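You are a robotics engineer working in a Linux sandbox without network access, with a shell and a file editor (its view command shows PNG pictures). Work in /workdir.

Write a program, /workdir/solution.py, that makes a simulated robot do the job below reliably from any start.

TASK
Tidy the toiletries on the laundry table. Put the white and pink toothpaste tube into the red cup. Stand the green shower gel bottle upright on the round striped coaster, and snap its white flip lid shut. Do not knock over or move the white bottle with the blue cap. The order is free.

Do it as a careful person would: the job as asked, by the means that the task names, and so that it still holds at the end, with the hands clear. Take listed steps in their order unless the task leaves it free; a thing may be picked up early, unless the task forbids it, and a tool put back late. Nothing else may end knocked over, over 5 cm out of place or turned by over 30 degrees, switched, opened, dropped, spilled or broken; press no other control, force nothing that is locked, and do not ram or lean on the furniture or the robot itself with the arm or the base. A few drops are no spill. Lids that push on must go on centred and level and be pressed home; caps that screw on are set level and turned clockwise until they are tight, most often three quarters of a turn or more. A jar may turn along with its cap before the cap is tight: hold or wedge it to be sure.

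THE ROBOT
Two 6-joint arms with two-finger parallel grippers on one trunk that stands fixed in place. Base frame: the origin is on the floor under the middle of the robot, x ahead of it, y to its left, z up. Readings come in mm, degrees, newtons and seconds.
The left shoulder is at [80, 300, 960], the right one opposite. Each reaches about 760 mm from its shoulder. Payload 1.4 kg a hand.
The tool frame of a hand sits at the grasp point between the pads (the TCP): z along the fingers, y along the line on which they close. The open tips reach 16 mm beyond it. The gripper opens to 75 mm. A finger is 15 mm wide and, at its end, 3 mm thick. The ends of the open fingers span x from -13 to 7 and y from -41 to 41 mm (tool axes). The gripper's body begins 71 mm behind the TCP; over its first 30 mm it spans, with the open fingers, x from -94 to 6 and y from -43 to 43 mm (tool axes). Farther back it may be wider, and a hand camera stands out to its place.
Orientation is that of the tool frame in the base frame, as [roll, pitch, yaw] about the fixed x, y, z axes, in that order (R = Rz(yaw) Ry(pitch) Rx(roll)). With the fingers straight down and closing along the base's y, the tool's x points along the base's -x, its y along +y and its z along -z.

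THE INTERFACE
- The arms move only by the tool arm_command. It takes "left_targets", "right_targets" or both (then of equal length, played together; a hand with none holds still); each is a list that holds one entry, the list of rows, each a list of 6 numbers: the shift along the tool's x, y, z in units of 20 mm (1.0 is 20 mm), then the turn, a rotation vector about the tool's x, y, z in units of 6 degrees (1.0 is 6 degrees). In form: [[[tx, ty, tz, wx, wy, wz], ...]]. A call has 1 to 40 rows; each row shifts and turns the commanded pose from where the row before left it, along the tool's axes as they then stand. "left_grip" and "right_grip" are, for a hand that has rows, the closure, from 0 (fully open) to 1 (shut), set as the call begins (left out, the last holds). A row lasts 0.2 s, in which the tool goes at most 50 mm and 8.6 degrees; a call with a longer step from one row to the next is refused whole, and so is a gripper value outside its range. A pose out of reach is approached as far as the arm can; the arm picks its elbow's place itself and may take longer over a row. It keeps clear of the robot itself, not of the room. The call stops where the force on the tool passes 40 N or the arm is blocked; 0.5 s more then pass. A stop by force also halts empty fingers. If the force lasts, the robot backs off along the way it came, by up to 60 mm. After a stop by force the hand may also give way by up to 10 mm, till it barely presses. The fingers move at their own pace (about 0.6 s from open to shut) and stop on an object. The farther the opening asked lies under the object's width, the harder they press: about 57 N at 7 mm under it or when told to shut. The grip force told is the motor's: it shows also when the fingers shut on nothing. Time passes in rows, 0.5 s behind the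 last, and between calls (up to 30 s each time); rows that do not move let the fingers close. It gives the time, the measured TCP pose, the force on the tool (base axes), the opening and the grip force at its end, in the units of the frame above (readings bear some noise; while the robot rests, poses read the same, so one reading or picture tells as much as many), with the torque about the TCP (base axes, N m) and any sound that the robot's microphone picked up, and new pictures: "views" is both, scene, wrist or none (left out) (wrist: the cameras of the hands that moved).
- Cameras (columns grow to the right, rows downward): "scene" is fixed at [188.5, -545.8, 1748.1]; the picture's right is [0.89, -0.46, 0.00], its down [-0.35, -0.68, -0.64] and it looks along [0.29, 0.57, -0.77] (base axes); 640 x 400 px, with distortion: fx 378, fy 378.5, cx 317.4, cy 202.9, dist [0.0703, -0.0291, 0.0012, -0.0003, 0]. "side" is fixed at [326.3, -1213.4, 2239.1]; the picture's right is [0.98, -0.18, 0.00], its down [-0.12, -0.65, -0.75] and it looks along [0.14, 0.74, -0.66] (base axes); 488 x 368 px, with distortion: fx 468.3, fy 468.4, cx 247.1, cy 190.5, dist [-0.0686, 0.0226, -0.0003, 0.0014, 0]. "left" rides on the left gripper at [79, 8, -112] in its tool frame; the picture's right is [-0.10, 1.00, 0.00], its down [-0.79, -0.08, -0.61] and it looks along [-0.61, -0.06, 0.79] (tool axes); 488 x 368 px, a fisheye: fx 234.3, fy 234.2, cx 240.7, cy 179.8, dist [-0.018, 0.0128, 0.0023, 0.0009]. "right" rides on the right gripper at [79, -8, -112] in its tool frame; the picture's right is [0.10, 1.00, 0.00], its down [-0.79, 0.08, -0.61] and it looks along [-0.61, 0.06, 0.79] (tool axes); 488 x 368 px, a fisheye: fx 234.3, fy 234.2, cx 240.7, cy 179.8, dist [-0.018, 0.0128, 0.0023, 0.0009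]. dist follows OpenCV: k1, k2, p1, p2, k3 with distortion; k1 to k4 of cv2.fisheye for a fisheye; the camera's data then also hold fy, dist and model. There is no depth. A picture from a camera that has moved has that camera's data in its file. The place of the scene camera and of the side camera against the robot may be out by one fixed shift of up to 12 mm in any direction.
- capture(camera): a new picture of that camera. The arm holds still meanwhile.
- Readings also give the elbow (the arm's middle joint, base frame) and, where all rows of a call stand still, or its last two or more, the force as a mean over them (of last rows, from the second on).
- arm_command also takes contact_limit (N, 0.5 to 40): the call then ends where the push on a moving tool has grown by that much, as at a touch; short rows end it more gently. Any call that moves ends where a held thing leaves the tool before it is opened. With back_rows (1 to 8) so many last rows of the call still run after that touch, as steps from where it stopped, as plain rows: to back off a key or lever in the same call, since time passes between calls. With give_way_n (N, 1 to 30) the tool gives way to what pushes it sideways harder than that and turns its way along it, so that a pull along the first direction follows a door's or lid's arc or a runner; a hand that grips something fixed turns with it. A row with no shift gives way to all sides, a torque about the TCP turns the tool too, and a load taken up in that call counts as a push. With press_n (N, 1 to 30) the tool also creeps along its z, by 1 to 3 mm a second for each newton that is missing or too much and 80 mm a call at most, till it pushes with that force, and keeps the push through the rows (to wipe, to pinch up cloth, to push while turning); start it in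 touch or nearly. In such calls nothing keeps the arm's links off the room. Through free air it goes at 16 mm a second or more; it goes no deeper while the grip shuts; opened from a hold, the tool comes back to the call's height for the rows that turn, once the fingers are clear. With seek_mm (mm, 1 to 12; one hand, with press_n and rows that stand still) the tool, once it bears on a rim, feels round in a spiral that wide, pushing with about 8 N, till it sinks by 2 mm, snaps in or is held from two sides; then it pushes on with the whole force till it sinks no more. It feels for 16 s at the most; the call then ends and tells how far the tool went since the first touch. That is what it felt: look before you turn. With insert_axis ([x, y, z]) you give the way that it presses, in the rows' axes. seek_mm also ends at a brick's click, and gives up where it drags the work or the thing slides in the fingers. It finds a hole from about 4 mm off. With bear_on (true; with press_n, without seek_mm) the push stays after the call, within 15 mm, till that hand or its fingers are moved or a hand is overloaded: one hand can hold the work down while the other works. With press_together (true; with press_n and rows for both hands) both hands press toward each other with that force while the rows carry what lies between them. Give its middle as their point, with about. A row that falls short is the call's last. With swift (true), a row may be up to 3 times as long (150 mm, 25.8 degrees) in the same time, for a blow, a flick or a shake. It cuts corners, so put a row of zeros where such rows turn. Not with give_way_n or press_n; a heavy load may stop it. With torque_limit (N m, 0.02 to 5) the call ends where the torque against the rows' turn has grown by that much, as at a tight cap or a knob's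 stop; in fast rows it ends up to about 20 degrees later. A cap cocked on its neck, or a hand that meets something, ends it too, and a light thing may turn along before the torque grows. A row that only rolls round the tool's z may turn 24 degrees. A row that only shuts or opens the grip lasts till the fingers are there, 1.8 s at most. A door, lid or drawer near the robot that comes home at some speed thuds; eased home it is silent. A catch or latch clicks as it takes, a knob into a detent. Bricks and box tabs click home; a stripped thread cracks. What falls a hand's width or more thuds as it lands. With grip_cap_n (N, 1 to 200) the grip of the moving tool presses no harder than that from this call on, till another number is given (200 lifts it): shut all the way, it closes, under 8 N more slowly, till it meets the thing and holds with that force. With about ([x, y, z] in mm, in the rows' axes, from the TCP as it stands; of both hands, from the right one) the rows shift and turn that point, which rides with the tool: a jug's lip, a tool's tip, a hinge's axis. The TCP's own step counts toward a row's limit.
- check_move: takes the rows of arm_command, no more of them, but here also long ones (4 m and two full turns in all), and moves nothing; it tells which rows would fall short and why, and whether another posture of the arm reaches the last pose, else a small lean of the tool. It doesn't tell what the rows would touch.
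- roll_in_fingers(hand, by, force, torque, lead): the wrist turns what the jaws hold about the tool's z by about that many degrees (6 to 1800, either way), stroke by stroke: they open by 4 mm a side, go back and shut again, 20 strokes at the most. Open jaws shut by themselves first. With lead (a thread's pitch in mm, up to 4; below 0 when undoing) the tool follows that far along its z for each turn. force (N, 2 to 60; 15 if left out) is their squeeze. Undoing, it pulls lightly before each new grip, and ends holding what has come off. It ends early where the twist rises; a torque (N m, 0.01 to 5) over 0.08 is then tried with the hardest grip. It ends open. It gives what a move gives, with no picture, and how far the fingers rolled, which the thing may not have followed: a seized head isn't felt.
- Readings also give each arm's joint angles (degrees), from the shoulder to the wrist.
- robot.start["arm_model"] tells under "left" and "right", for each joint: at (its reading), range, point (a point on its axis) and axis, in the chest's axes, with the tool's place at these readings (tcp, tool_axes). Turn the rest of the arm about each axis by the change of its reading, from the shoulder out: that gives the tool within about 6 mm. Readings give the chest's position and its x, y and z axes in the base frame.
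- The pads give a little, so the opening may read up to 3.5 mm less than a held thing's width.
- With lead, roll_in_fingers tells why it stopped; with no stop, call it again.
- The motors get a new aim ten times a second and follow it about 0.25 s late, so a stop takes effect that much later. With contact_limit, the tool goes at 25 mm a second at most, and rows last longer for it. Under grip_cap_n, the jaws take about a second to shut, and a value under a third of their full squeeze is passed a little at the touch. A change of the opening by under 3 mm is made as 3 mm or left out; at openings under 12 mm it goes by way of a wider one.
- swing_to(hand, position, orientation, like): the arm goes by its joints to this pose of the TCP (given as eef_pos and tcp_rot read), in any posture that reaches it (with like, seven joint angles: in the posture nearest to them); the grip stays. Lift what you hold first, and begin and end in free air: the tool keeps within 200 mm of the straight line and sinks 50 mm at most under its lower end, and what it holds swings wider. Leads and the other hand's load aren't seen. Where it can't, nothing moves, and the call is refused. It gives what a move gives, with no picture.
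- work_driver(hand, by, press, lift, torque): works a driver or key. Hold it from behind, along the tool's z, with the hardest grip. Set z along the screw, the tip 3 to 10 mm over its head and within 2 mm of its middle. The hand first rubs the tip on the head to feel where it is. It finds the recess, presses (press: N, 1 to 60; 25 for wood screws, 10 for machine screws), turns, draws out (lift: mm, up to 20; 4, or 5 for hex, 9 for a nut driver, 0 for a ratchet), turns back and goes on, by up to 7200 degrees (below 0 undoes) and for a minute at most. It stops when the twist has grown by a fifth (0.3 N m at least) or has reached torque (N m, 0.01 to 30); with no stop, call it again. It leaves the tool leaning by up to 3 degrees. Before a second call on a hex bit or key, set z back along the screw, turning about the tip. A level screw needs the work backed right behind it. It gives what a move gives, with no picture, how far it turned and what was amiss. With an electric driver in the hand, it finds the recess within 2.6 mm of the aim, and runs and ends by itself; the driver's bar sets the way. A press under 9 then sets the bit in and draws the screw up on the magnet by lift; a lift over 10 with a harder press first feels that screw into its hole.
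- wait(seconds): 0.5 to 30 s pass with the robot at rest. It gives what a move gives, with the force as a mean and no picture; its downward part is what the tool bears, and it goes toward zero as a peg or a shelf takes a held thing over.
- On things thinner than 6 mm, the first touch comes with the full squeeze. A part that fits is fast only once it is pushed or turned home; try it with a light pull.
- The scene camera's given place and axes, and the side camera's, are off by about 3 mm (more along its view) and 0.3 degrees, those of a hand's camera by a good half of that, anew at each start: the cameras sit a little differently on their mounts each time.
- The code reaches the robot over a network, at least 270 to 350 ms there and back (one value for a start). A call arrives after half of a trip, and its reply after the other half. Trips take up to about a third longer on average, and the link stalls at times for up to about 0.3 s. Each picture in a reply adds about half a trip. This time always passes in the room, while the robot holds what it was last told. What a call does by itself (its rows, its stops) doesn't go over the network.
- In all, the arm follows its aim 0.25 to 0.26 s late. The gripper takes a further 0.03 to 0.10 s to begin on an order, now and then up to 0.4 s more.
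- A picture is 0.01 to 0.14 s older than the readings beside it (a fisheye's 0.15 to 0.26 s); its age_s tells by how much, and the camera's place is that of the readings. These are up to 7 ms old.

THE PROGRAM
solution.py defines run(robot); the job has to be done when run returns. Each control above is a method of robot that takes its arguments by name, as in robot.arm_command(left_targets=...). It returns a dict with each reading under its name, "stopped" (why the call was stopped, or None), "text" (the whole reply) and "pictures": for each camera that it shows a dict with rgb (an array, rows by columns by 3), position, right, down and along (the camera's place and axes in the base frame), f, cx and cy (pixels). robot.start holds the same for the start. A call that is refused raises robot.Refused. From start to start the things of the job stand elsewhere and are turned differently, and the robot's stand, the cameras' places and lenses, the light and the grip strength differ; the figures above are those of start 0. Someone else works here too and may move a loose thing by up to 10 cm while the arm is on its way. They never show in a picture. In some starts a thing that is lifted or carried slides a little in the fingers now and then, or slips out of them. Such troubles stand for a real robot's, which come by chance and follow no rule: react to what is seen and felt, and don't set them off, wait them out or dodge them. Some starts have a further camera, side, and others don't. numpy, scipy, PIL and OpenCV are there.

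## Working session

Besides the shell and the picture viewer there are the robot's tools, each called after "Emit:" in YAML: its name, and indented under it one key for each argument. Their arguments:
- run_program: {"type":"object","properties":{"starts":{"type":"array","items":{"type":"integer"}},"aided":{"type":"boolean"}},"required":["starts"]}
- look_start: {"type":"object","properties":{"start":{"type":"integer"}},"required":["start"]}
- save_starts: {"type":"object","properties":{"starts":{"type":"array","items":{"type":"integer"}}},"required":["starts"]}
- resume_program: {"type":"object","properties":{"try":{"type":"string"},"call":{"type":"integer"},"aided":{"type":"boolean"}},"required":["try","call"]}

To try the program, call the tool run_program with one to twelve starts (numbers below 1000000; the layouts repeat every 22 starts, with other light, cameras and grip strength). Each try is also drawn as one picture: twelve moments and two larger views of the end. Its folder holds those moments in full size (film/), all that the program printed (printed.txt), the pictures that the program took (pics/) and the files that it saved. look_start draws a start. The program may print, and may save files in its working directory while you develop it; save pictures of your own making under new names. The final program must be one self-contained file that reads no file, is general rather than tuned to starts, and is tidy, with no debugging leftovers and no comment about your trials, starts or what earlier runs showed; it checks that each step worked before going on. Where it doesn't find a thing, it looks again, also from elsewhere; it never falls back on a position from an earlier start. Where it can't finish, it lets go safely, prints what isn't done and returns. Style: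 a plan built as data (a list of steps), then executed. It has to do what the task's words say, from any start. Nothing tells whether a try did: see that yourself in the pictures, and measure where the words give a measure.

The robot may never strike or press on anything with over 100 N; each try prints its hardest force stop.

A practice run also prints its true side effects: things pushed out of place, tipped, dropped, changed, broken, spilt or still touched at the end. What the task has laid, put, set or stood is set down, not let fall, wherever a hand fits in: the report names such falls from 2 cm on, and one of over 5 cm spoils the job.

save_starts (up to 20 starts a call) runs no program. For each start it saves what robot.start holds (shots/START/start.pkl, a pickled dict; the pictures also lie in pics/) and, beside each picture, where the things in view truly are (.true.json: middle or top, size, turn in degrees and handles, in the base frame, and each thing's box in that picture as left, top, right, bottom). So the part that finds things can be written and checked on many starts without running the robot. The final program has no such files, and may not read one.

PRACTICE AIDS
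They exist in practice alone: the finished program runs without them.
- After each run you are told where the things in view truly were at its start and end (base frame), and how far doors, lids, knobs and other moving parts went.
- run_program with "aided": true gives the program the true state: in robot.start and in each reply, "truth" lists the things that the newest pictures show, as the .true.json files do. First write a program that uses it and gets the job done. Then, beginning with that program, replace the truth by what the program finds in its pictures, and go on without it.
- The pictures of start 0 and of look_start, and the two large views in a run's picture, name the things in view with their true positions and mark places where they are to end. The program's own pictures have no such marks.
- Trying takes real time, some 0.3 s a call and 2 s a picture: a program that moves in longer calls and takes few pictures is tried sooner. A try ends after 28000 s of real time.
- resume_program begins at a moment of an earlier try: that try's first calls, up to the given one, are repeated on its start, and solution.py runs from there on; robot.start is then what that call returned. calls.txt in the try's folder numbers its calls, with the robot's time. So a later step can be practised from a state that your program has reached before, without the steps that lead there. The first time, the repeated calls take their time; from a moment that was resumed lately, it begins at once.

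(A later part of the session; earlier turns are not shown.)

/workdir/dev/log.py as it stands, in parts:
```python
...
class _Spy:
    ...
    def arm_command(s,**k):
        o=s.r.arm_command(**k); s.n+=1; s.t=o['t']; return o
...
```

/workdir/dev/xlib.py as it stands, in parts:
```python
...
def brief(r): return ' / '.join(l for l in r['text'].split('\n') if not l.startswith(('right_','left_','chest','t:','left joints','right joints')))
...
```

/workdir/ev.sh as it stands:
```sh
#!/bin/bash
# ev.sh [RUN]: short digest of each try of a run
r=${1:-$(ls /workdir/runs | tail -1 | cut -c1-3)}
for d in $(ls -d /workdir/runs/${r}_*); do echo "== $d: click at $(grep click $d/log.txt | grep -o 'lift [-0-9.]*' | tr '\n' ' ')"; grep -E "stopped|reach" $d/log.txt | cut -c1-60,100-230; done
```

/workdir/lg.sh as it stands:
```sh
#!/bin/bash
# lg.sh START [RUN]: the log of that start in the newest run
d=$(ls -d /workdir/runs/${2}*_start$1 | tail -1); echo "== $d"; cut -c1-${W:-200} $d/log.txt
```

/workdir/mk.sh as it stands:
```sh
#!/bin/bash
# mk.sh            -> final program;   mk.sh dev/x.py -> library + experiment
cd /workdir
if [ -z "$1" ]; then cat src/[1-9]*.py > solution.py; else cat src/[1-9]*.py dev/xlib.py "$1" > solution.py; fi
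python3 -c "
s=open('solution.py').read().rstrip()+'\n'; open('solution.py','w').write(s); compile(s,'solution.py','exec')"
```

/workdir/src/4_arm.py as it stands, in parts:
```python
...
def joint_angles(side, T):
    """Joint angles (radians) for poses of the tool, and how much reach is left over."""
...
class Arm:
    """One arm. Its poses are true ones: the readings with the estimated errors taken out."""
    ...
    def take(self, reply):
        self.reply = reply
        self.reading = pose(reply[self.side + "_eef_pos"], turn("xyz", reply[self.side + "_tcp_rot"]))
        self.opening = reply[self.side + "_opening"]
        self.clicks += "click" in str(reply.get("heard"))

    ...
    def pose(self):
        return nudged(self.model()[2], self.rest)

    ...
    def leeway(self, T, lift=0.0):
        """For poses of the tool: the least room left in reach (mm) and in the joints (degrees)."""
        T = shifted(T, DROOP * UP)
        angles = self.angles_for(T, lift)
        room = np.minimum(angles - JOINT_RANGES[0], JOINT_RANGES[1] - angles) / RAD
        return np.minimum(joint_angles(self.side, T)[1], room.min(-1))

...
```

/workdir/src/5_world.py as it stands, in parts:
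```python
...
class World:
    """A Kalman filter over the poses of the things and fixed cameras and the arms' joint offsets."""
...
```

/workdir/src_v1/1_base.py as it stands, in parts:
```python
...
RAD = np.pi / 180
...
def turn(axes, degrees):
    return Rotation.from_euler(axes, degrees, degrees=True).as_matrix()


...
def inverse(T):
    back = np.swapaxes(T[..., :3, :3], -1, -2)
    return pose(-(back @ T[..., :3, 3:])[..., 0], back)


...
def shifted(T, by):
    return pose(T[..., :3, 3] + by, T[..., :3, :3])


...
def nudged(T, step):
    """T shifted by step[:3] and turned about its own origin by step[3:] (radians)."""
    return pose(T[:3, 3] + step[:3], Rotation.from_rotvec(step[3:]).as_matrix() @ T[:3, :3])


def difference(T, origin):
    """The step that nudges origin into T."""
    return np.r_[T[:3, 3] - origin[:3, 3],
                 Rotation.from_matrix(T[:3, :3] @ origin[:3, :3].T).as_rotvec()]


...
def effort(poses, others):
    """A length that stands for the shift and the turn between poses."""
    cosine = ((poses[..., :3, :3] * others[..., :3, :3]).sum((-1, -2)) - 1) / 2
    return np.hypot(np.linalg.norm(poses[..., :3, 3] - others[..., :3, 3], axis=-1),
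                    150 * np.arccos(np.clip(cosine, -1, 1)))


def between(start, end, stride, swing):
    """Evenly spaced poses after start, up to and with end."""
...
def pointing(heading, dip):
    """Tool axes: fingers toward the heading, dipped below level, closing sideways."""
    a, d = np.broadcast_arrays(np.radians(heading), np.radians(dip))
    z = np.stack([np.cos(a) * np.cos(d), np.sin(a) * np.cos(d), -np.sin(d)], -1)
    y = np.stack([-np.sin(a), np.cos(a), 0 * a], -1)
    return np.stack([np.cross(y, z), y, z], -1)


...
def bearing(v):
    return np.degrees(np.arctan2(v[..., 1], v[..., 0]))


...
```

Emit:
run_program:
  starts: [1,4,5,10,7,8]
  aided: true

```text
start 1: the program ran to its end; ended at 187 s after 122 calls; force stops 0; side effects: none; picture: runs/015_start1/film.png
truly, at the start (base frame, mm): toothpaste tube middle [674.0, -72.0, 982.0], turned 103.0 degrees; glazed cup middle [613.0, 58.0, 945.0], turned -27.0 degrees; shower gel bottle middle [473.0, 77.0, 988.0], turned 48.0 degrees; beaded coaster middle [554.0, 329.0, 904.0], turned 37.0 degrees; shower gel bottle flip lid middle [461.0, 88.0, 1097.0], turned to 70.0 degrees (shut 0.0, open 150.0); cream cleaner middle [813.0, 218.0, 1003.0], turned -25.0 degrees; laundry table right drawer middle [566.0, -423.0, 798.0], slid to 0.0 (shut 0.0, open 270.0); laundry table left drawer middle [566.0, 82.0, 798.0], slid to 0.0 (shut 0.0, open 270.0)
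truly, at the end (base frame, mm): toothpaste tube middle [590.0, -1.0, 987.0], turned 74.0 degrees; glazed cup middle [596.0, -1.0, 945.0], turned -26.0 degrees; shower gel bottle middle [554.0, 331.0, 996.0], turned 124.0 degrees; beaded coaster middle [554.0, 329.0, 904.0], turned 37.0 degrees; shower gel bottle flip lid middle [554.0, 331.0, 1088.0], turned to -0.0 degrees (shut 0.0, open 150.0); cream cleaner middle [813.0, 218.0, 1003.0], turned -25.0 degrees; fuse box main breaker middle [364.0, 400.0, 1381.0], turned to 28.0 degrees (shut -28.0, open 28.0); fuse box lights breaker middle [390.0, 405.0, 1379.0], turned to 28.0 degrees (shut -28.0, open 28.0); fuse box sockets breaker middle [408.0, 405.0, 1379.0], turned to 28.0 degrees (shut -28.0, open 28.0); fuse box cover middle [480.0, 384.0, 1357.0], turned to -0.0 degrees (shut 0.0, open 100.0); fuse box oven breaker middle [570.0, 405.0, 1379.0], turned to 28.0 degrees (shut -28.0, open 28.0); spray bottle trigger middle [500.0, -653.0, 1125.0], turned to -0.0 degrees (shut 0.0, open 20.0)
truly, parts that move: shower gel bottle flip lid turns from 0 (shut) to 150 (open) degrees: 70 at the start, -0 to 70 on the way, -0 at the end; laundry table right drawer slides from 0 (shut) to 270 (open) mm: 0 at the start, 0 to 0 on the way, 0 at the end; laundry table left drawer slides from 0 (shut) to 270 (open) mm: 0 at the start, 0 to 0 on the way, 0 at the end; fuse box main breaker turns from -28 (shut) to 28 (open) degrees: 28 at the start, 28 to 28 on the way, 28 at the end; fuse box cover turns from 0 (shut) to 100 (open) degrees: -0 at the start, -0 to -0 on the way, -0 at the end; spray bottle trigger turns from 0 (shut) to 20 (open) degrees: -0 at the start, -0 to -0 on the way, -0 at the end; fuse box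 lights breaker turns from -28 (shut) to 28 (open) degrees: 28 at the start, 28 to 28 on the way, 28 at the end; fuse box sockets breaker turns from -28 (shut) to 28 (open) degrees: 28 at the start, 28 to 28 on the way, 28 at the end
done: find the things
done: fold the flip lid down
done: snap the flip lid shut
done: stand the gel bottle on the coaster
done: put the toothpaste tube into the cup

start 4: the program crashed; ended at 77 s after 46 calls; force stops 0; side effects: shower gel tipped; shower gel on the floor; picture: runs/015_start4/film.png
truly, at the start (base frame, mm): toothpaste tube middle [590.0, -199.0, 982.0], turned -153.0 degrees; glazed cup middle [740.0, 97.0, 945.0], turned 96.0 degrees; shower gel bottle middle [526.0, 185.0, 988.0], turned -93.0 degrees; beaded coaster middle [726.0, 223.0, 904.0], turned 94.0 degrees; shower gel bottle flip lid middle [542.0, 184.0, 1097.0], turned to 70.0 degrees (shut 0.0, open 150.0); cream cleaner middle [913.0, 312.0, 1003.0], turned -23.0 degrees; spray bottle middle [600.0, -440.0, 1035.0], turned -90.0 degrees; laundry table left drawer middle [666.0, 332.0, 798.0], slid to 0.0 (shut 0.0, open 270.0); laundry table right drawer middle [666.0, -173.0, 798.0], slid to 0.0 (shut 0.0, open 270.0); spray bottle trigger middle [600.0, -403.0, 1125.0], turned to -0.0 degrees (shut 0.0, open 20.0)
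truly, at the end (base frame, mm): toothpaste tube middle [590.0, -199.0, 982.0], turned -153.0 degrees; glazed cup middle [740.0, 97.0, 945.0], turned 96.0 degrees; shower gel bottle middle [422.0, 150.0, 21.0], turned -105.0 degrees; beaded coaster middle [726.0, 223.0, 904.0], turned 94.0 degrees; shower gel bottle flip lid middle [514.0, 125.0, 21.0], turned to 5.4 degrees (shut 0.0, open 150.0); cream cleaner middle [913.0, 312.0, 1003.0], turned -23.0 degrees; spray bottle trigger middle [600.0, -403.0, 1125.0], turned to -0.0 degrees (shut 0.0, open 20.0); spray bottle middle [600.0, -440.0, 1035.0], turned -90.0 degrees
truly, parts that move: shower gel bottle flip lid turns from 0 (shut) to 150 (open) degrees: 70 at the start, 3.5 to 70 on the way, 5.4 at the end; laundry table left drawer slides from 0 (shut) to 270 (open) mm: 0 at the start, 0 to 0 on the way, 0 at the end; laundry table right drawer slides from 0 (shut) to 270 (open) mm: 0 at the start, 0 to 0 on the way, 0 at the end; spray bottle trigger turns from 0 (shut) to 20 (open) degrees: -0 at the start, -0 to -0 on the way, -0 at the end; cream cleaner flip lid turns from 0 (shut) to 150 (open) degrees: -0 at the start, -0 to -0 on the way, -0 at the end
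snap the flip lid shut: the left arm stopped: out of reach
Traceback (most recent call last):
  File "solution.py", line 1295, in run
    step.do(worker)
    ~~~~~~~^^^^^^^^
  File "solution.py", line 1199, in press_lid
    arm.move([touch], lift=0)
    ~~~~~~~~^^^^^^^^^^^^^^^^^
  File "solution.py", line 632, in move
    raise Trouble(f"the {self.side} arm stopped: {stopped}")
<run_path>.Trouble: the left arm stopped: out of reach

During handling of the above exception, another exception occurred:

Traceback (most recent call last):
  File "solution.py", line 1371, in run
    def run(robot): _run(_Spy(robot))
                    ~~~~^^^^^^^^^^^^^
  File "solution.py", line 1298, in run
    worker.recover()
    ~~~~~~~~~~~~~~^^
  File "solution.py", line 1264, in recover
    self.survey()
    ~~~~~~~~~~~^^
  File "solution.py", line 1161, in survey
    self.park(arm)
    ~~~~~~~~~^^^^^
  File "solution.py", line 1135, in park
    self.travel(arm, arm.home)
    ~~~~~~~~~~~^^^^^^^^^^^^^^^
  File "solution.py", line 1131, in travel
    arm.move(way, opening=opening, stride=25 if arm.held is None else 16)
    ~~~~~~~~^^^^^^^^^^^^^^^^^^^^^^^^^^^^^^^^^^^^^^^^^^^^^^^^^^^^^^^^^^^^^
  File "solution.py", line 632, in move
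    raise Trouble(f"the {self.side} arm stopped: {stopped}")
<run_path>.Trouble: the left arm stopped: out of reach

start 5: the program ran to its end; ended at 183 s after 120 calls; force stops 0; side effects: none; picture: runs/015_start5/film.png
truly, at the start (base frame, mm): toothpaste tube middle [567.0, -211.0, 982.0], turned 150.0 degrees; glazed cup middle [754.0, -11.0, 945.0], turned -155.0 degrees; shower gel bottle middle [543.0, 108.0, 988.0], turned 171.0 degrees; beaded coaster middle [727.0, 202.0, 904.0], turned 15.0 degrees; shower gel bottle flip lid middle [540.0, 92.0, 1097.0], turned to 70.0 degrees (shut 0.0, open 150.0); cream cleaner middle [933.0, -5.0, 1003.0], turned -20.0 degrees; laundry table right drawer middle [666.0, -373.0, 798.0], slid to 0.0 (shut 0.0, open 270.0); laundry table left drawer middle [666.0, 132.0, 798.0], slid to 0.0 (shut 0.0, open 270.0); spray bottle middle [600.0, -640.0, 1035.0], turned -90.0 degrees; spray bottle trigger middle [600.0, -603.0, 1125.0], turned to -0.0 degrees (shut 0.0, open 20.0)
truly, at the end (base frame, mm): toothpaste tube middle [762.0, -8.0, 988.0], turned -160.0 degrees; glazed cup middle [754.0, -11.0, 945.0], turned -155.0 degrees; shower gel bottle middle [727.0, 203.0, 996.0], turned 151.0 degrees; beaded coaster middle [727.0, 202.0, 904.0], turned 15.0 degrees; shower gel bottle flip lid middle [727.0, 203.0, 1088.0], turned to -0.0 degrees (shut 0.0, open 150.0); cream cleaner middle [933.0, -5.0, 1003.0], turned -20.0 degrees; fuse box main breaker middle [464.0, 450.0, 1381.0], turned to 28.0 degrees (shut -28.0, open 28.0); fuse box lights breaker middle [490.0, 455.0, 1379.0], turned to 28.0 degrees (shut -28.0, open 28.0); fuse box sockets breaker middle [508.0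, 455.0, 1379.0], turned to 28.0 degrees (shut -28.0, open 28.0); fuse box cover middle [580.0, 434.0, 1357.0], turned to -0.0 degrees (shut 0.0, open 100.0)
truly, parts that move: shower gel bottle flip lid turns from 0 (shut) to 150 (open) degrees: 70 at the start, -0 to 70 on the way, -0 at the end; laundry table right drawer slides from 0 (shut) to 270 (open) mm: 0 at the start, 0 to 0 on the way, 0 at the end; laundry table left drawer slides from 0 (shut) to 270 (open) mm: 0 at the start, 0 to 0 on the way, 0 at the end; spray bottle trigger turns from 0 (shut) to 20 (open) degrees: -0 at the start, -0 to -0 on the way, -0 at the end; fuse box main breaker turns from -28 (shut) to 28 (open) degrees: 28 at the start, 28 to 28 on the way, 28 at the end; fuse box cover turns from 0 (shut) to 100 (open) degrees: -0 at the start, -0 to -0 on the way, -0 at the end; fuse box lights breaker turns from -28 (shut) to 28 (open) degrees: 28 at the start, 28 to 28 on the way, 28 at the end; fuse box sockets breaker turns from -28 (shut) to 28 (open) degrees: 28 at the start, 28 to 28 on the way, 28 at the end
done: find the things
done: fold the flip lid down
done: snap the flip lid shut
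done: stand the gel bottle on the coaster
done: put the toothpaste tube into the cup

start 10: the program ran to its end; ended at 185 s after 125 calls; force stops 0; side effects: none; picture: runs/015_start10/film.png
truly, at the start (base frame, mm): toothpaste tube middle [623.0, -370.0, 982.0], turned -175.0 degrees; glazed cup middle [801.0, -210.0, 945.0], turned -140.0 degrees; shower gel bottle middle [534.0, -62.0, 988.0], turned 146.0 degrees; beaded coaster middle [684.0, 69.0, 904.0], turned 56.0 degrees; shower gel bottle flip lid middle [525.0, -76.0, 1097.0], turned to 70.0 degrees (shut 0.0, open 150.0); cream cleaner middle [880.0, 23.0, 1003.0], turned -25.0 degrees; laundry table right drawer middle [566.0, -323.0, 798.0], slid to 0.0 (shut 0.0, open 270.0); laundry table left drawer middle [566.0, 182.0, 798.0], slid to 0.0 (shut 0.0, open 270.0); spray bottle middle [500.0, -590.0, 1035.0], turned -90.0 degrees
truly, at the end (base frame, mm): toothpaste tube middle [810.0, -210.0, 987.0], turned 174.0 degrees; glazed cup middle [801.0, -210.0, 945.0], turned -140.0 degrees; shower gel bottle middle [685.0, 69.0, 996.0], turned 111.0 degrees; beaded coaster middle [684.0, 69.0, 904.0], turned 56.0 degrees; shower gel bottle flip lid middle [685.0, 69.0, 1088.0], turned to -0.0 degrees (shut 0.0, open 150.0); cream cleaner middle [880.0, 23.0, 1003.0], turned -25.0 degrees; fuse box main breaker middle [364.0, 500.0, 1381.0], turned to 28.0 degrees (shut -28.0, open 28.0); spray bottle trigger middle [500.0, -553.0, 1125.0], turned to -0.0 degrees (shut 0.0, open 20.0); fuse box sockets breaker middle [408.0, 505.0, 1379.0], turned to 28.0 degrees (shut -28.0, open 28.0); fuse box cover middle [480.0, 484.0, 1357.0], turned to -0.0 degrees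 (shut 0.0, open 100.0); spray bottle middle [500.0, -590.0, 1035.0], turned -90.0 degrees
truly, parts that move: shower gel bottle flip lid turns from 0 (shut) to 150 (open) degrees: 70 at the start, -0 to 70 on the way, -0 at the end; laundry table right drawer slides from 0 (shut) to 270 (open) mm: 0 at the start, 0 to 0 on the way, 0 at the end; laundry table left drawer slides from 0 (shut) to 270 (open) mm: 0 at the start, 0 to 0 on the way, 0 at the end; fuse box cover turns from 0 (shut) to 100 (open) degrees: -0 at the start, -0 to -0 on the way, -0 at the end; spray bottle trigger turns from 0 (shut) to 20 (open) degrees: -0 at the start, -0 to -0 on the way, -0 at the end; fuse box sockets breaker turns from -28 (shut) to 28 (open) degrees: 28 at the start, 28 to 28 on the way, 28 at the end; fuse box main breaker turns from -28 (shut) to 28 (open) degrees: 28 at the start, 28 to 28 on the way, 28 at the end; cream cleaner flip lid turns from 0 (shut) to 150 (open) degrees: -0 at the start, -0 to -0 on the way, -0 at the end
done: find the things
done: fold the flip lid down
done: snap the flip lid shut
done: stand the gel bottle on the coaster
done: put the toothpaste tube into the cup

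start 7: the program ran to its end; ended at 193 s after 124 calls; force stops 0; side effects: kitchen ware tipped; kitchen ware was pushed out of place; picture: runs/015_start7/film.png
truly, at the start (base frame, mm): toothpaste tube middle [480.0, -182.0, 982.0], turned 28.0 degrees; glazed cup middle [761.0, -111.0, 945.0], turned -70.0 degrees; shower gel bottle middle [493.0, -31.0, 988.0], turned -16.0 degrees; beaded coaster middle [572.0, 203.0, 904.0], turned -177.0 degrees; shower gel bottle flip lid middle [497.0, -15.0, 1097.0], turned to 70.0 degrees (shut 0.0, open 150.0); cream cleaner middle [777.0, 51.0, 1003.0], turned 32.0 degrees; laundry table right drawer middle [566.0, -423.0, 798.0], slid to 0.0 (shut 0.0, open 270.0); laundry table left drawer middle [566.0, 82.0, 798.0], slid to 0.0 (shut 0.0, open 270.0)
truly, at the end (base frame, mm): toothpaste tube middle [616.0, -146.0, 916.0], turned 96.0 degrees; glazed cup middle [690.0, -131.0, 940.0], turned -76.0 degrees; shower gel bottle middle [570.0, 205.0, 996.0], turned 79.0 degrees; beaded coaster middle [572.0, 203.0, 904.0], turned -177.0 degrees; shower gel bottle flip lid middle [571.0, 205.0, 1088.0], turned to -0.0 degrees (shut 0.0, open 150.0); cream cleaner middle [777.0, 51.0, 1003.0], turned 32.0 degrees; fuse box main breaker middle [364.0, 400.0, 1381.0], turned to 28.0 degrees (shut -28.0, open 28.0); fuse box lights breaker middle [390.0, 405.0, 1379.0], turned to 28.0 degrees (shut -28.0, open 28.0); fuse box sockets breaker middle [408.0, 405.0, 1379.0], turned to 28.0 degrees (shut -28.0, open 28.0); fuse box cover middle [480.0, 384.0, 1357.0], turned to -0.0 degrees (shut 0.0, open 100.0); fuse box oven breaker middle [570.0, 405.0, 1379.0], turned to 28.0 degrees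 (shut -28.0, open 28.0); spray bottle trigger middle [500.0, -653.0, 1125.0], turned to -0.0 degrees (shut 0.0, open 20.0)
truly, parts that move: shower gel bottle flip lid turns from 0 (shut) to 150 (open) degrees: 70 at the start, -0 to 70 on the way, -0 at the end; laundry table right drawer slides from 0 (shut) to 270 (open) mm: 0 at the start, 0 to 0 on the way, 0 at the end; laundry table left drawer slides from 0 (shut) to 270 (open) mm: 0 at the start, 0 to 0 on the way, 0 at the end; fuse box main breaker turns from -28 (shut) to 28 (open) degrees: 28 at the start, 28 to 28 on the way, 28 at the end; fuse box cover turns from 0 (shut) to 100 (open) degrees: -0 at the start, -0 to -0 on the way, -0 at the end; fuse box lights breaker turns from -28 (shut) to 28 (open) degrees: 28 at the start, 28 to 28 on the way, 28 at the end; fuse box sockets breaker turns from -28 (shut) to 28 (open) degrees: 28 at the start, 28 to 28 on the way, 28 at the end; fuse box oven breaker turns from -28 (shut) to 28 (open) degrees: 28 at the start, 28 to 28 on the way, 28 at the end
done: find the things
done: fold the flip lid down
done: snap the flip lid shut
done: stand the gel bottle on the coaster
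NOT done: put the toothpaste tube into the cup

start 8: the program ran to its end; ended at 246 s after 167 calls; force stops 0; side effects: none; picture: runs/015_start8/film.png
truly, at the start (base frame, mm): toothpaste tube middle [678.0, -21.0, 982.0], turned -162.0 degrees; glazed cup middle [681.0, 76.0, 945.0], turned 8.0 degrees; shower gel bottle middle [542.0, 308.0, 988.0], turned 85.0 degrees; beaded coaster middle [664.0, 255.0, 904.0], turned -117.0 degrees; shower gel bottle flip lid middle [526.0, 309.0, 1097.0], turned to 70.0 degrees (shut 0.0, open 150.0); cream cleaner middle [915.0, 176.0, 1003.0], turned -47.0 degrees; laundry table right drawer middle [566.0, -323.0, 798.0], slid to 0.0 (shut 0.0, open 270.0); laundry table left drawer middle [566.0, 182.0, 798.0], slid to 0.0 (shut 0.0, open 270.0); spray bottle middle [500.0, -590.0, 1035.0], turned -90.0 degrees
truly, at the end (base frame, mm): toothpaste tube middle [677.0, 78.0, 987.0], turned 170.0 degrees; glazed cup middle [681.0, 76.0, 945.0], turned 8.0 degrees; shower gel bottle middle [665.0, 255.0, 996.0], turned 66.0 degrees; beaded coaster middle [664.0, 255.0, 904.0], turned -117.0 degrees; shower gel bottle flip lid middle [666.0, 254.0, 1088.0], turned to -0.0 degrees (shut 0.0, open 150.0); cream cleaner middle [915.0, 176.0, 1003.0], turned -47.0 degrees; fuse box main breaker middle [364.0, 500.0, 1381.0], turned to 28.0 degrees (shut -28.0, open 28.0); spray bottle trigger middle [500.0, -553.0, 1125.0], turned to -0.0 degrees (shut 0.0, open 20.0); fuse box lights breaker middle [390.0, 505.0, 1379.0], turned to 28.0 degrees (shut -28.0, open 28.0); fuse box sockets breaker middle [408.0, 505.0, 1379.0], turned to 28.0 degrees (shut -28.0, open 28.0); fuse box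 cover middle [480.0, 484.0, 1357.0], turned to -0.0 degrees (shut 0.0, open 100.0); spray bottle middle [500.0, -590.0, 1035.0], turned -90.0 degrees
truly, parts that move: shower gel bottle flip lid turns from 0 (shut) to 150 (open) degrees: 70 at the start, -0 to 70 on the way, -0 at the end; laundry table right drawer slides from 0 (shut) to 270 (open) mm: 0 at the start, 0 to 0 on the way, 0 at the end; laundry table left drawer slides from 0 (shut) to 270 (open) mm: 0 at the start, 0 to 0 on the way, 0 at the end; fuse box main breaker turns from -28 (shut) to 28 (open) degrees: 28 at the start, 28 to 28 on the way, 28 at the end; fuse box cover turns from 0 (shut) to 100 (open) degrees: -0 at the start, -0 to -0 on the way, -0 at the end; spray bottle trigger turns from 0 (shut) to 20 (open) degrees: -0 at the start, -0 to -0 on the way, -0 at the end; fuse box lights breaker turns from -28 (shut) to 28 (open) degrees: 28 at the start, 28 to 28 on the way, 28 at the end; fuse box sockets breaker turns from -28 (shut) to 28 (open) degrees: 28 at the start, 28 to 28 on the way, 28 at the end
put the toothpaste tube into the cup: the left arm stopped: stopped in row 5 (left hand): the held thing left the tool; the commanded pose is now the measured one
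done: find the things
done: fold the flip lid down
done: snap the flip lid shut
done: stand the gel bottle on the coaster
done: put the toothpaste tube into the cup
```

```bash
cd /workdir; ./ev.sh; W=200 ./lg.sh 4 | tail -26
```

```text
== /workdir/runs/015_start1: click at lift -22 
== /workdir/runs/015_start10: click at lift -18 
== /workdir/runs/015_start4: click at 
   l#42 t69 press_lid n1 [ 514  183 1087] e [ 4.5 -4.  -0. ]5, 186, 988] y-95 tilt 0 T[590, -199, 982] y-153 tilt 0 lid 3.5 left hand out of reach, approached as far as the arm can: row 1 (ro
   l#43 t70 press_lid n1 [ 514  184 1088] e [ 3.6 -3.1 -6.7]and out of reach, approached as far as the arm can: row 1 (row 1: joint 5 at its end (1 is at the shoulder); short by 11.0 mm and 3
   l#46 t77 travel n2 [ 272  270 1138] e [ 12.1 -30.    7.8]and out of reach, approached as far as the arm can: row 16 (row 16: joint 4 at its end (1 is at the shoulder); short by 21.0 mm and
== /workdir/runs/015_start5: click at lift -12 
== /workdir/runs/015_start7: click at lift -12 
== /workdir/runs/015_start8: click at lift -20 
   l#98 t145 take_up n1 [ 686  -22 1055] e [ 1.4 -0.9  5.9] , -23, 983] y180 tilt 1 lid -0.0 stopped in row 5 (left hand): the held thing left the tool; the commanded pose is now the measured
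   l#17 t32 fold_lid n1 [ 504  191 1125] e [-1.1 -0.7 -3.4] 0.2 lift 0.0 Fz -3.1 op 0.0 38.4  
LOOK3 #20 l 0.7s | cup -3 2 -0 | cle -4 4 0 | bot -3 2 -0 l0/0 | coa -3 3 1 | tub -2 3 1 l0/0 | lid 5/5.4
   l#21 t38 travel n1 [ 507  188 1123] e [-2.2  1.3  2.7] 0.7 lift 0.0 Fz -0.9 op 0.0 38.2  
LOOK4 #24 l 0.8s | cup -2 3 -0 | cle -3 4 0 | bot -2 3 -0 l0/0 | coa -2 4 1 | tub -2 4 1 l0/0 | lid 5/5.4
   l#25 t42 settle n1 [ 511  185 1120] e [ 1.1 -1.7  0.5] 0.4 lift 0.0 Fz -0.3 op 0.0 38.9  
   l#26 t43 settle n1 [ 511  186 1116] e [ 1.2 -1.4 -4. ] 0.4 lift 0.0 Fz -2.6 op 0.0 38.4  
   l#27 t44 settle n1 [ 510  186 1121] e [ 0.4 -0.8  1.1] 0.4 lift 0.0 Fz -0.3 op 0.0 38.8  
   l#28 t46 settle n1 [ 510  187 1107] e [-0.4  0.1  4.2] 0.3 lift 0.0 Fz 0.8 op 0.0 37.9  
   l#29 t47 settle n1 [ 507  188 1108] e [-2.6  1.5  4.7] 0.9 lift 0.0 Fz 1.2 op 0.0 37.9  
   l#30 t48 settle n1 [ 509  187 1098] e [-1.   0.3 -4.7] 0.9 lift 0.0 Fz -0.5 op 0.0 38.6  
   l#31 t49 press_lid n1 [ 511  186 1099] e [ 1.3 -0.8  4.4] 1.0 lift 0.0 Fz 1.2 op 0.0 38.1  
   l#32 t51 press_lid n1 [ 511  186 1097] e [ 1.2 -1.  -2.5] 0.2 lift -2 Fz 1.9 op 0.0 38.3  B[526, 185, 988] y-93 tilt 0 T[590, -199, 982] y-153 tilt 0 lid 5.0 
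   l#33 t53 press_lid n1 [ 511  186 1096] e [ 1.1 -0.5 -0.6] 0.4 lift -4 Fz 4.5 op 0.0 38.2  B[526, 185, 988] y-94 tilt 0 T[590, -199, 982] y-153 tilt 0 lid 4.9 
   l#34 t55 press_lid n1 [ 511  186 1096] e [ 0.7 -0.5 -0.6] 0.5 lift -6 Fz 6.1 op 0.0 38.5  B[526, 185, 988] y-94 tilt 0 T[590, -199, 982] y-153 tilt 0 lid 4.8 
   l#35 t57 press_lid n1 [ 510  186 1095] e [ 0.3 -1.  -0.8] 0.5 lift -8 Fz 8.2 op 0.0 37.7  B[526, 185, 988] y-94 tilt 0 T[590, -199, 982] y-153 tilt 0 lid 4.6 
   l#36 t59 press_lid n1 [ 511  186 1094] e [ 1.2 -1.  -0.7] 0.4 lift -10 Fz 10.4 op 0.0 39.0  B[526, 185, 988] y-94 tilt 0 T[590, -199, 982] y-153 tilt 0 lid 4.3 
   l#37 t61 press_lid n1 [ 510  187 1093] e [ 0.1 -0.4 -0.9] 0.6 lift -12 Fz 11.6 op 0.0 38.2  B[525, 185, 988] y-94 tilt 1 T[590, -199, 982] y-153 tilt 0 lid 4.2 
   l#38 t62 press_lid n1 [ 509  186 1092] e [-0.6 -0.7 -0.8] 0.7 lift -14 Fz 14.1 op 0.0 38.4  B[525, 186, 988] y-94 tilt 1 T[590, -199, 982] y-153 tilt 0 lid 4.1 
   l#39 t64 press_lid n1 [ 512  185 1091] e [ 1.8 -2.  -1.8] 0.7 lift -16 Fz 15.2 op 0.0 38.1  B[526, 185, 988] y-94 tilt 0 T[590, -199, 982] y-153 tilt 0 lid 3.8 
   l#40 t66 press_lid n1 [ 511  186 1089] e [ 0.7 -0.9 -1.3] 1.2 lift -18 Fz 16.4 op 0.0 38.8  B[524, 187, 988] y-94 tilt 2 T[590, -199, 982] y-153 tilt 0 lid 3.9 
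   l#41 t68 press_lid n1 [ 514  183 1087] e [ 4.5 -3.9 -1.9] 1.7 lift -20 Fz 17.4 op 0.0 38.4  B[525, 186, 988] y-95 tilt 0 T[590, -199, 982] y-153 tilt 0 lid 3.5 
   l#42 t69 press_lid n1 [ 514  183 1087] e [ 4.5 -4.  -0. ] 1.7 lift -22 Fz 18.1 op 0.0 38.3  B[525, 186, 988] y-95 tilt 0 T[590, -199, 982] y-153 tilt 0 lid 3.5 left hand out of reach, approached as
   l#43 t70 press_lid n1 [ 514  184 1088] e [ 3.6 -3.1 -6.7] 1.7 lift 0 Fz 17.0 op 0.0 38.2  left hand out of reach, approached as far as the arm can: row 1 (row 1: joint 5 at its end (1 is at the sho
   l#44 t71 recover n0 [ 514  184 1088] e [0. 0. 0.] 0.0 lift 0 Fz 16.3 op 0.0 38.5  
   r#45 t73 recover n0 [ 262 -295 1130] e [0. 0. 0.] 0.0 lift 0 Fz -1.6 op 75.0 0.1  
   l#46 t77 travel n2 [ 272  270 1138] e [ 12.1 -30.    7.8] 20.1 lift 0 Fz 0.5 op 0.0 38.3  left hand out of reach, approached as far as the arm can: row 16 (row 16: joint 4 at its end (1 is at the s
```

```bash
cd /workdir && W=200 ./lg.sh 7 | tail -34
```

```text
   l#76 t116 set_down n1 [ 562  213 1066] e [-1.8  0.9 -0.4] 0.5 lift 0 Fz 0.7 op 37.1 41.3  B[571, 206, 996] y79 tilt 0 lid -0.0 
   l#77 t118 set_down n0 [ 563  212 1067] e [0. 0. 0.] 0.0 lift 0 Fz -0.1 op 74.9 0.1  B[570, 205, 996] y79 tilt 0 lid -0.0 
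   l#78 t121 set_down n1 [ 512  187 1096] e [3.3 0.2 0.4] 0.3 lift 0 Fz 1.5 op 74.9 0.0  
LOOK11 #81 l 0.5s | cup -13 4 -1 | cle -14 4 -0 | bot -16 2 -0 l1/0 | coa -16 3 0 | tub -13 2 0 l0/0 | lid 0/-0.0
   l#82 t126 travel n2 [ 257  300 1128] e [-3.5  0.2 -2.3] 0.3 lift 0 Fz -3.0 op 74.9 0.0  
   r#83 t129 travel n1 [ 410 -212 1033] e [-2.2 -0.9  4.4] 0.7 lift 0.0 Fz 1.6 op 74.9 0.2  
LOOK12 #86 r 2.5s | cup -11 6 -0 | cle -12 6 -0 | bot -14 4 -0 l0/0 | coa -14 5 0 | tub -11 3 0 l0/0 | lid 0/-0.0
   r#87 t135 travel n1 [ 410 -209 1019] e [-4.9  1.5 -9.6] 1.6 lift 0.0 Fz -1.2 op 74.9 0.1  
LOOK13 #90 r 0.5s | cup -10 7 -0 | cle -12 7 -0 | bot -13 4 -0 l0/0 | coa -13 5 0 | tub -10 4 0 l0/0 | lid 0/-0.0
   r#91 t138 settle n1 [ 417 -208 1031] e [1.  1.4 2.2] 0.7 lift 0.0 Fz -1.0 op 74.9 0.0  
   r#92 t140 settle n1 [ 417 -210 1033] e [ 1.6 -0.5  3.8] 0.7 lift 0.0 Fz -1.5 op 74.9 0.0  
   r#93 t141 settle n1 [ 417 -210 1032] e [1.5 0.1 3.5] 0.6 lift 0.0 Fz 1.8 op 74.9 0.1  
   r#94 t143 take_up n1 [ 446 -194 1011] e [-3.1 -3.  -7.5] 1.6 lift 0.0 Fz -0.4 op 74.9 0.0  
   r#95 t144 settle n1 [ 449 -191 1019] e [-0.2 -0.2  0.6] 0.3 lift 0.0 Fz -0.1 op 74.9 0.1  
   r#96 t146 take_up n1 [ 469 -177 1012] e [-0.7  1.1 -0.1] 0.2 lift 0.0 Fz 0.4 op 74.9 0.2  
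   r#97 t152 take_up n0 [ 472 -177 1015] e [0. 0. 0.] 0.0 lift 0.0 Fz -0.1 op 18.9 15.8  
   r#98 t154 take_up n0 [ 472 -177 1015] e [0. 0. 0.] 0.0 lift 1.0 Fz -0.4 op 18.9 15.6  T[480, -181, 983] y28 tilt 1 lid -0.0 
   r#99 t156 take_up n1 [ 471 -177 1030] e [-0.6 -0.1 -9.8] 1.3 lift 1.0 Fz -4.2 op 18.9 15.5  T[479, -181, 997] y28 tilt 1 lid -0.0 
   r#100 t157 settle n1 [ 471 -177 1041] e [-1.1  0.1  1. ] 0.1 lift 1.0 Fz -4.2 op 18.9 15.5  T[480, -182, 1009] y28 tilt 1 lid -0.0 
LOOK14 #103 r 0.5s | cup -10 7 -0 | cle -12 7 -0 | bot -13 4 -0 l0/0 | coa -13 5 0 | tub -10 2 1 l0/1 | lid 0/-0.0
   r#104 t164 travel n2 [ 732 -110 1133] e [-0.  -0.8 15.4] 0.6 lift 1.0 Fz 3.5 op 18.9 15.0  T[742, -118, 1096] y16 tilt 9 lid -0.0 
LOOK15 #107 r 0.5s | cup -7 8 -0 | cle -9 8 -0 | bot -12 5 0 l0/0 | coa -12 6 0 | tub -7 5 19 l8/7 | lid 0/-0.0
   r#108 t167 settle n1 [ 734 -108 1127] e [-1.3 -0.8  9.4] 1.1 lift 1.0 Fz 0.3 op 18.9 15.0  T[741, -114, 1081] y15 tilt 9 lid -0.0 
   r#109 t168 settle n1 [ 736 -108 1119] e [0.1 0.2 0.5] 0.3 lift 1.0 Fz -1.8 op 18.9 15.8  T[742, -113, 1072] y15 tilt 8 lid -0.0 
   r#110 t172 set_down n1 [ 750 -103 1035] e [ 0.5  0.4 12.7] 1.5 lift 1.0 Fz 1.1 op 18.9 15.1  T[754, -108, 989] y16 tilt 8 lid -0.0 
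   r#111 t173 settle n1 [ 750 -102 1034] e [ 1.   1.7 11.7] 1.7 lift 1.0 Fz 0.9 op 18.9 15.0  T[755, -108, 989] y16 tilt 7 lid -0.0 
   r#112 t175 settle n1 [ 750 -103 1034] e [ 1.3  0.9 11.5] 2.2 lift 1.0 Fz 1.3 op 18.9 14.1  T[755, -108, 989] y16 tilt 7 lid -0.0 
   r#113 t176 settle n1 [ 751 -103 1033] e [ 2.   0.7 10.9] 1.8 lift 1.0 Fz 3.4 op 18.9 14.9  T[755, -108, 989] y16 tilt 7 lid -0.0 
   r#114 t178 set_down n1 [ 751 -103 1031] e [ 2.2  0.7 14.2] 2.8 lift 0 Fz 4.7 op 18.9 15.0  T[756, -108, 989] y16 tilt 6 lid -0.0 
   r#115 t180 set_down n0 [ 748 -106 1016] e [0. 0. 0.] 0.0 lift 0 Fz 3.2 op 58.4 0.1  T[764, -104, 988] y15 tilt 0 lid -0.0 
   r#116 t183 set_down n1 [ 689 -123 1005] e [  2.5   1.  -22.5] 3.9 lift 0 Fz 1.5 op 58.4 0.1  
LOOK16 #119 r 2.1s | cup? 26 15 -9 | cle -9 9 -0 | bot -12 6 0 l0/0 | coa -12 6 0 | tub? 54 18 18 l10/31 | lid 0/-0.0
   r#120 t191 travel n1 [ 263 -298 1139] e [3.5 1.8 9.2] 3.7 lift 0 Fz -2.6 op 58.8 0.0  
LOOK17 #124 lr 3.3s | cup? 64 29 5 | cle -10 9 -0 | bot -12 7 0 l0/0 | coa -12 7 0 | tub -7 6 1 l98/96 | lid 0/-0.0
```

```bash
cd /workdir && for s in 1 10 5 7 8; do echo "start $s"; grep press_lid runs/015_start$s/log.txt | grep "lift -" | sed -E 's/.* e (\[[^]]*\]) ([0-9.]*) lift (-[0-9]*) Fz ([-0-9.]*).*B\[[^]]*\] y[-0-9]* tilt ([0-9]*).* lid ([-0-9.]*).*/\3:F\4,t\5,a\6/' | tr '\n' ' '; echo; done; W=200 ./lg.sh 8 | grep -A8 -B8 "left the tool" | cut -c1-190
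```

```text
start 1
-2:F1.5,t0,a5.3 -4:F4.6,t0,a5.1 -6:F2.8,t0,a4.9 -8:F7.0,t0,a4.7 -10:F9.2,t0,a4.4 -12:F9.2,t0,a4.4 -14:F13.2,t0,a4.0 -16:F12.8,t0,a3.9 -18:F16.1,t0,a3.5 -20:F15.6,t0,a3.5 -22:F19.8,t0,a-0.0 
start 10
-2:F2.8,t0,a5.1 -4:F2.7,t0,a4.9 -6:F6.5,t0,a4.6 -8:F8.3,t0,a4.6 -10:F8.9,t0,a4.4 -12:F10.2,t0,a4.1 -14:F12.5,t0,a3.8 -16:F15.5,t0,a3.5 -18:F16.2,t0,a-0.0 
start 5
-2:F0.9,t0,a4.9 -4:F5.3,t0,a4.7 -6:F5.7,t0,a4.3 -8:F7.9,t0,a3.8 -10:F9.0,t0,a3.6 -12:F11.2,t0,a-0.0 
start 7
-2:F-0.1,t0,a5.1 -4:F3.7,t0,a4.7 -6:F7.5,t0,a4.3 -8:F8.5,t0,a3.9 -10:F5.7,t0,a3.8 -12:F9.3,t0,a-0.0 
start 8
-2:F2.1,t0,a5.3 -4:F2.8,t0,a4.9 -6:F5.2,t0,a4.7 -8:F6.7,t0,a4.5 -10:F8.0,t0,a4.3 -12:F11.2,t0,a4.1 -14:F12.9,t0,a3.9 -16:F15.1,t0,a3.5 -18:F16.3,t0,a3.5 -20:F18.1,t0,a-0.0 
   l#90 t128 settle n1 [ 619  -21 1028] e [-0.3  0.7 -4.6] 0.4 lift 0 Fz 0.0 op 75.1 0.2  
   l#91 t129 settle n1 [ 620  -22 1032] e [ 0.4  0.3 -0.3] 0.3 lift 0 Fz -1.4 op 75.1 0.1  
   l#92 t131 take_up n1 [ 658  -23 1031] e [-1.3 -1.5  3.1] 0.6 lift 0 Fz -0.9 op 75.1 0.0  
   l#93 t132 settle n1 [ 660  -23 1027] e [ 0.3 -0.9 -0.7] 0.2 lift 0 Fz -1.8 op 75.1 0.0  
   l#94 t134 take_up n1 [ 684  -22 1025] e [-0.  0.  1.] 0.5 lift 0 Fz -0.6 op 75.1 0.0  
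   l#95 t135 settle n1 [ 684  -22 1025] e [-0.   0.1  1. ] 0.4 lift 0 Fz 0.0 op 75.1 0.0  
   l#96 t142 take_up n0 [ 685  -21 1025] e [0. 0. 0.] 0.0 lift 0 Fz -0.1 op 14.3 11.8  
   l#97 t143 take_up n0 [ 685  -21 1025] e [0. 0. 0.] 0.0 lift 1.0 Fz 0.3 op 14.3 11.6  T[681, -23, 983] y-180 tilt 0 lid -0.0 
   l#98 t145 take_up n1 [ 686  -22 1055] e [ 1.4 -0.9  5.9] 1.6 lift 0.0 Fz -0.5 op 7.0 29.8  T[681, -23, 983] y180 tilt 1 lid -0.0 stopped in row 5 (left hand): the held thing left the tool
LOOK13 #101 l 1.3s | cup? 7 -1 -0 | cle 7 1 -0 | bot 7 0 -0 l0/0 | coa? 7 1 -0 | tub? 1 -1 20 l2/1 | lid 0/-0.0
   l#102 t150 travel n1 [ 629  -15 1057] e [ 6.5  0.9 -2.8] 0.3 lift 0.0 Fz 1.1 op 7.0 29.9  T[623, -8, 983] y-179 tilt 3 lid -0.0 
LOOK14 #105 l 1.1s | cup? 7 -0 -0 | cle 8 1 -0 | bot 7 0 -0 l0/0 | coa 7 1 -0 | tub? 1 -4 14 l1/3 | lid 0/-0.0
   l#106 t154 settle n1 [ 620  -16 1056] e [-0.5 -0.  -9.9] 1.6 lift 0.0 Fz 0.4 op 7.0 29.7  T[614, -9, 984] y-178 tilt 5 lid -0.0 
   l#107 t155 settle n1 [ 619  -15 1057] e [-1.9  1.3 -9.5] 1.8 lift 0.0 Fz -1.1 op 7.0 29.7  T[612, -7, 984] y-178 tilt 5 lid -0.0 
   l#108 t156 settle n1 [ 618  -16 1059] e [-2.5  0.5 -7.8] 1.4 lift 0.0 Fz -3.0 op 7.0 29.7  T[611, -8, 985] y-178 tilt 5 lid -0.0 
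   l#109 t158 set_down n1 [ 621  -17 1062] e [ 0.3 -0.6 16.1] 1.7 lift 0.0 Fz 0.6 op 7.0 29.4  T[617, -13, 988] y-178 tilt 2 lid -0.0 
   l#110 t159 settle n1 [ 620  -17 1055] e [-0.2 -0.8  9.9] 1.4 lift 0.0 Fz 1.6 op 7.0 29.9  T[616, -13, 983] y-178 tilt 3 lid -0.0 
```

```bash
cd /workdir
cat > dev/x4.py <<'E'
import pickle
def run(robot):
    w=World(robot); rng=np.random.default_rng(0); log=[]
    for side in ('left','right'):
        a=w.arms[side]; cmd=[a.reading.copy()]; sg=1 if side=='left' else -1
        def go(T,stride=25,still=1,tag='',**k):
            rows=[]; last=cmd[0]; Ts=between(last,T,stride,stride/4)
            for P in Ts:
                step,last=inverse(last)@P,P
                rows.append(np.r_[step[:3,3]/20,Rotation.from_matrix(step[:3,:3]).as_rotvec(degrees=True)/6].tolist())
            q0=joint_angles(side,cmd[0])[0]; r0=joint_angles(side,a.reading)[0]
            r=robot.arm_command(**{side+'_targets':[(rows+[[0.]*6]*still)[:40]]},**k); a.take(r); cmd[0]=T
            q1=joint_angles(side,T)[0]; r1=joint_angles(side,a.reading)[0]
            log.append(dict(side=side,tag=tag,q0=q0,q1=q1,r0=r0,r1=r1,qprev=joint_angles(side,Ts[-2] if len(Ts)>1 else T)[0],J=r[side+'_joint angles'],still=still,stride=stride,stopped=r['stopped'],e=difference(a.reading,T)))
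            if brief(r): print(tag,brief(r)[:400],difference(a.reading,T)[:3])
            if r['stopped']: cmd[0]=a.reading.copy()
            return r
        def rand():
            while True:
                p=a.base+[rng.uniform(230,620),-sg*rng.uniform(0,200),rng.uniform(200,290)]
                T=pose(p,pointing(bearing(p-a.base)+rng.uniform(-30,30),rng.uniform(0,45)))
                if a.leeway(T)>15 and effort(T,cmd[0])<500: return T
        go(pose(a.base+[200,0,220],pointing(0,50)),tag='first')
        for phase in ('A','B'):
            for i in range(8):
                T=rand(); go(T,tag=phase)
                for j in range(2):
                    T=nudged(T,np.r_[rng.normal(0,8,3),rng.normal(0,.01,3)]); go(T,stride=10,tag=phase+'s',still=1+4*(i%2))
            if phase=='A': go(shifted(cmd[0],[-40,0,20]),tag='reset',contact_limit=0.5); go(cmd[0],tag='after',still=3)
        if side=='right':
            T=pose(a.base+[560,60,260],pointing(5,10)); go(T,tag='C')
            for name,bad in (('far',shifted(T,[250,0,0])),('roll',T@pose(axes=turn('z',150)))):
                go(bad,tag=name); print('  reading',a.reading[:3,3],joint_angles(side,a.reading)[0]/RAD)
                for j in range(3):
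                    r=robot.arm_command(right_targets=[[[0,0,-.5,0,0,0] if name=='far' else [0,0,0,0,0,-.5]]+[[0.]*6]*2]); a.take(r); print('  back',a.reading[:3,3],joint_angles(side,a.reading)[0]/RAD,brief(r)[:300])
                cmd[0]=a.reading.copy(); go(T,tag='C'); print(log[-1]['e'])
    pickle.dump(log,open('servo.pkl','wb'))
E
./mk.sh dev/x4.py
```

```text
(no output)
```

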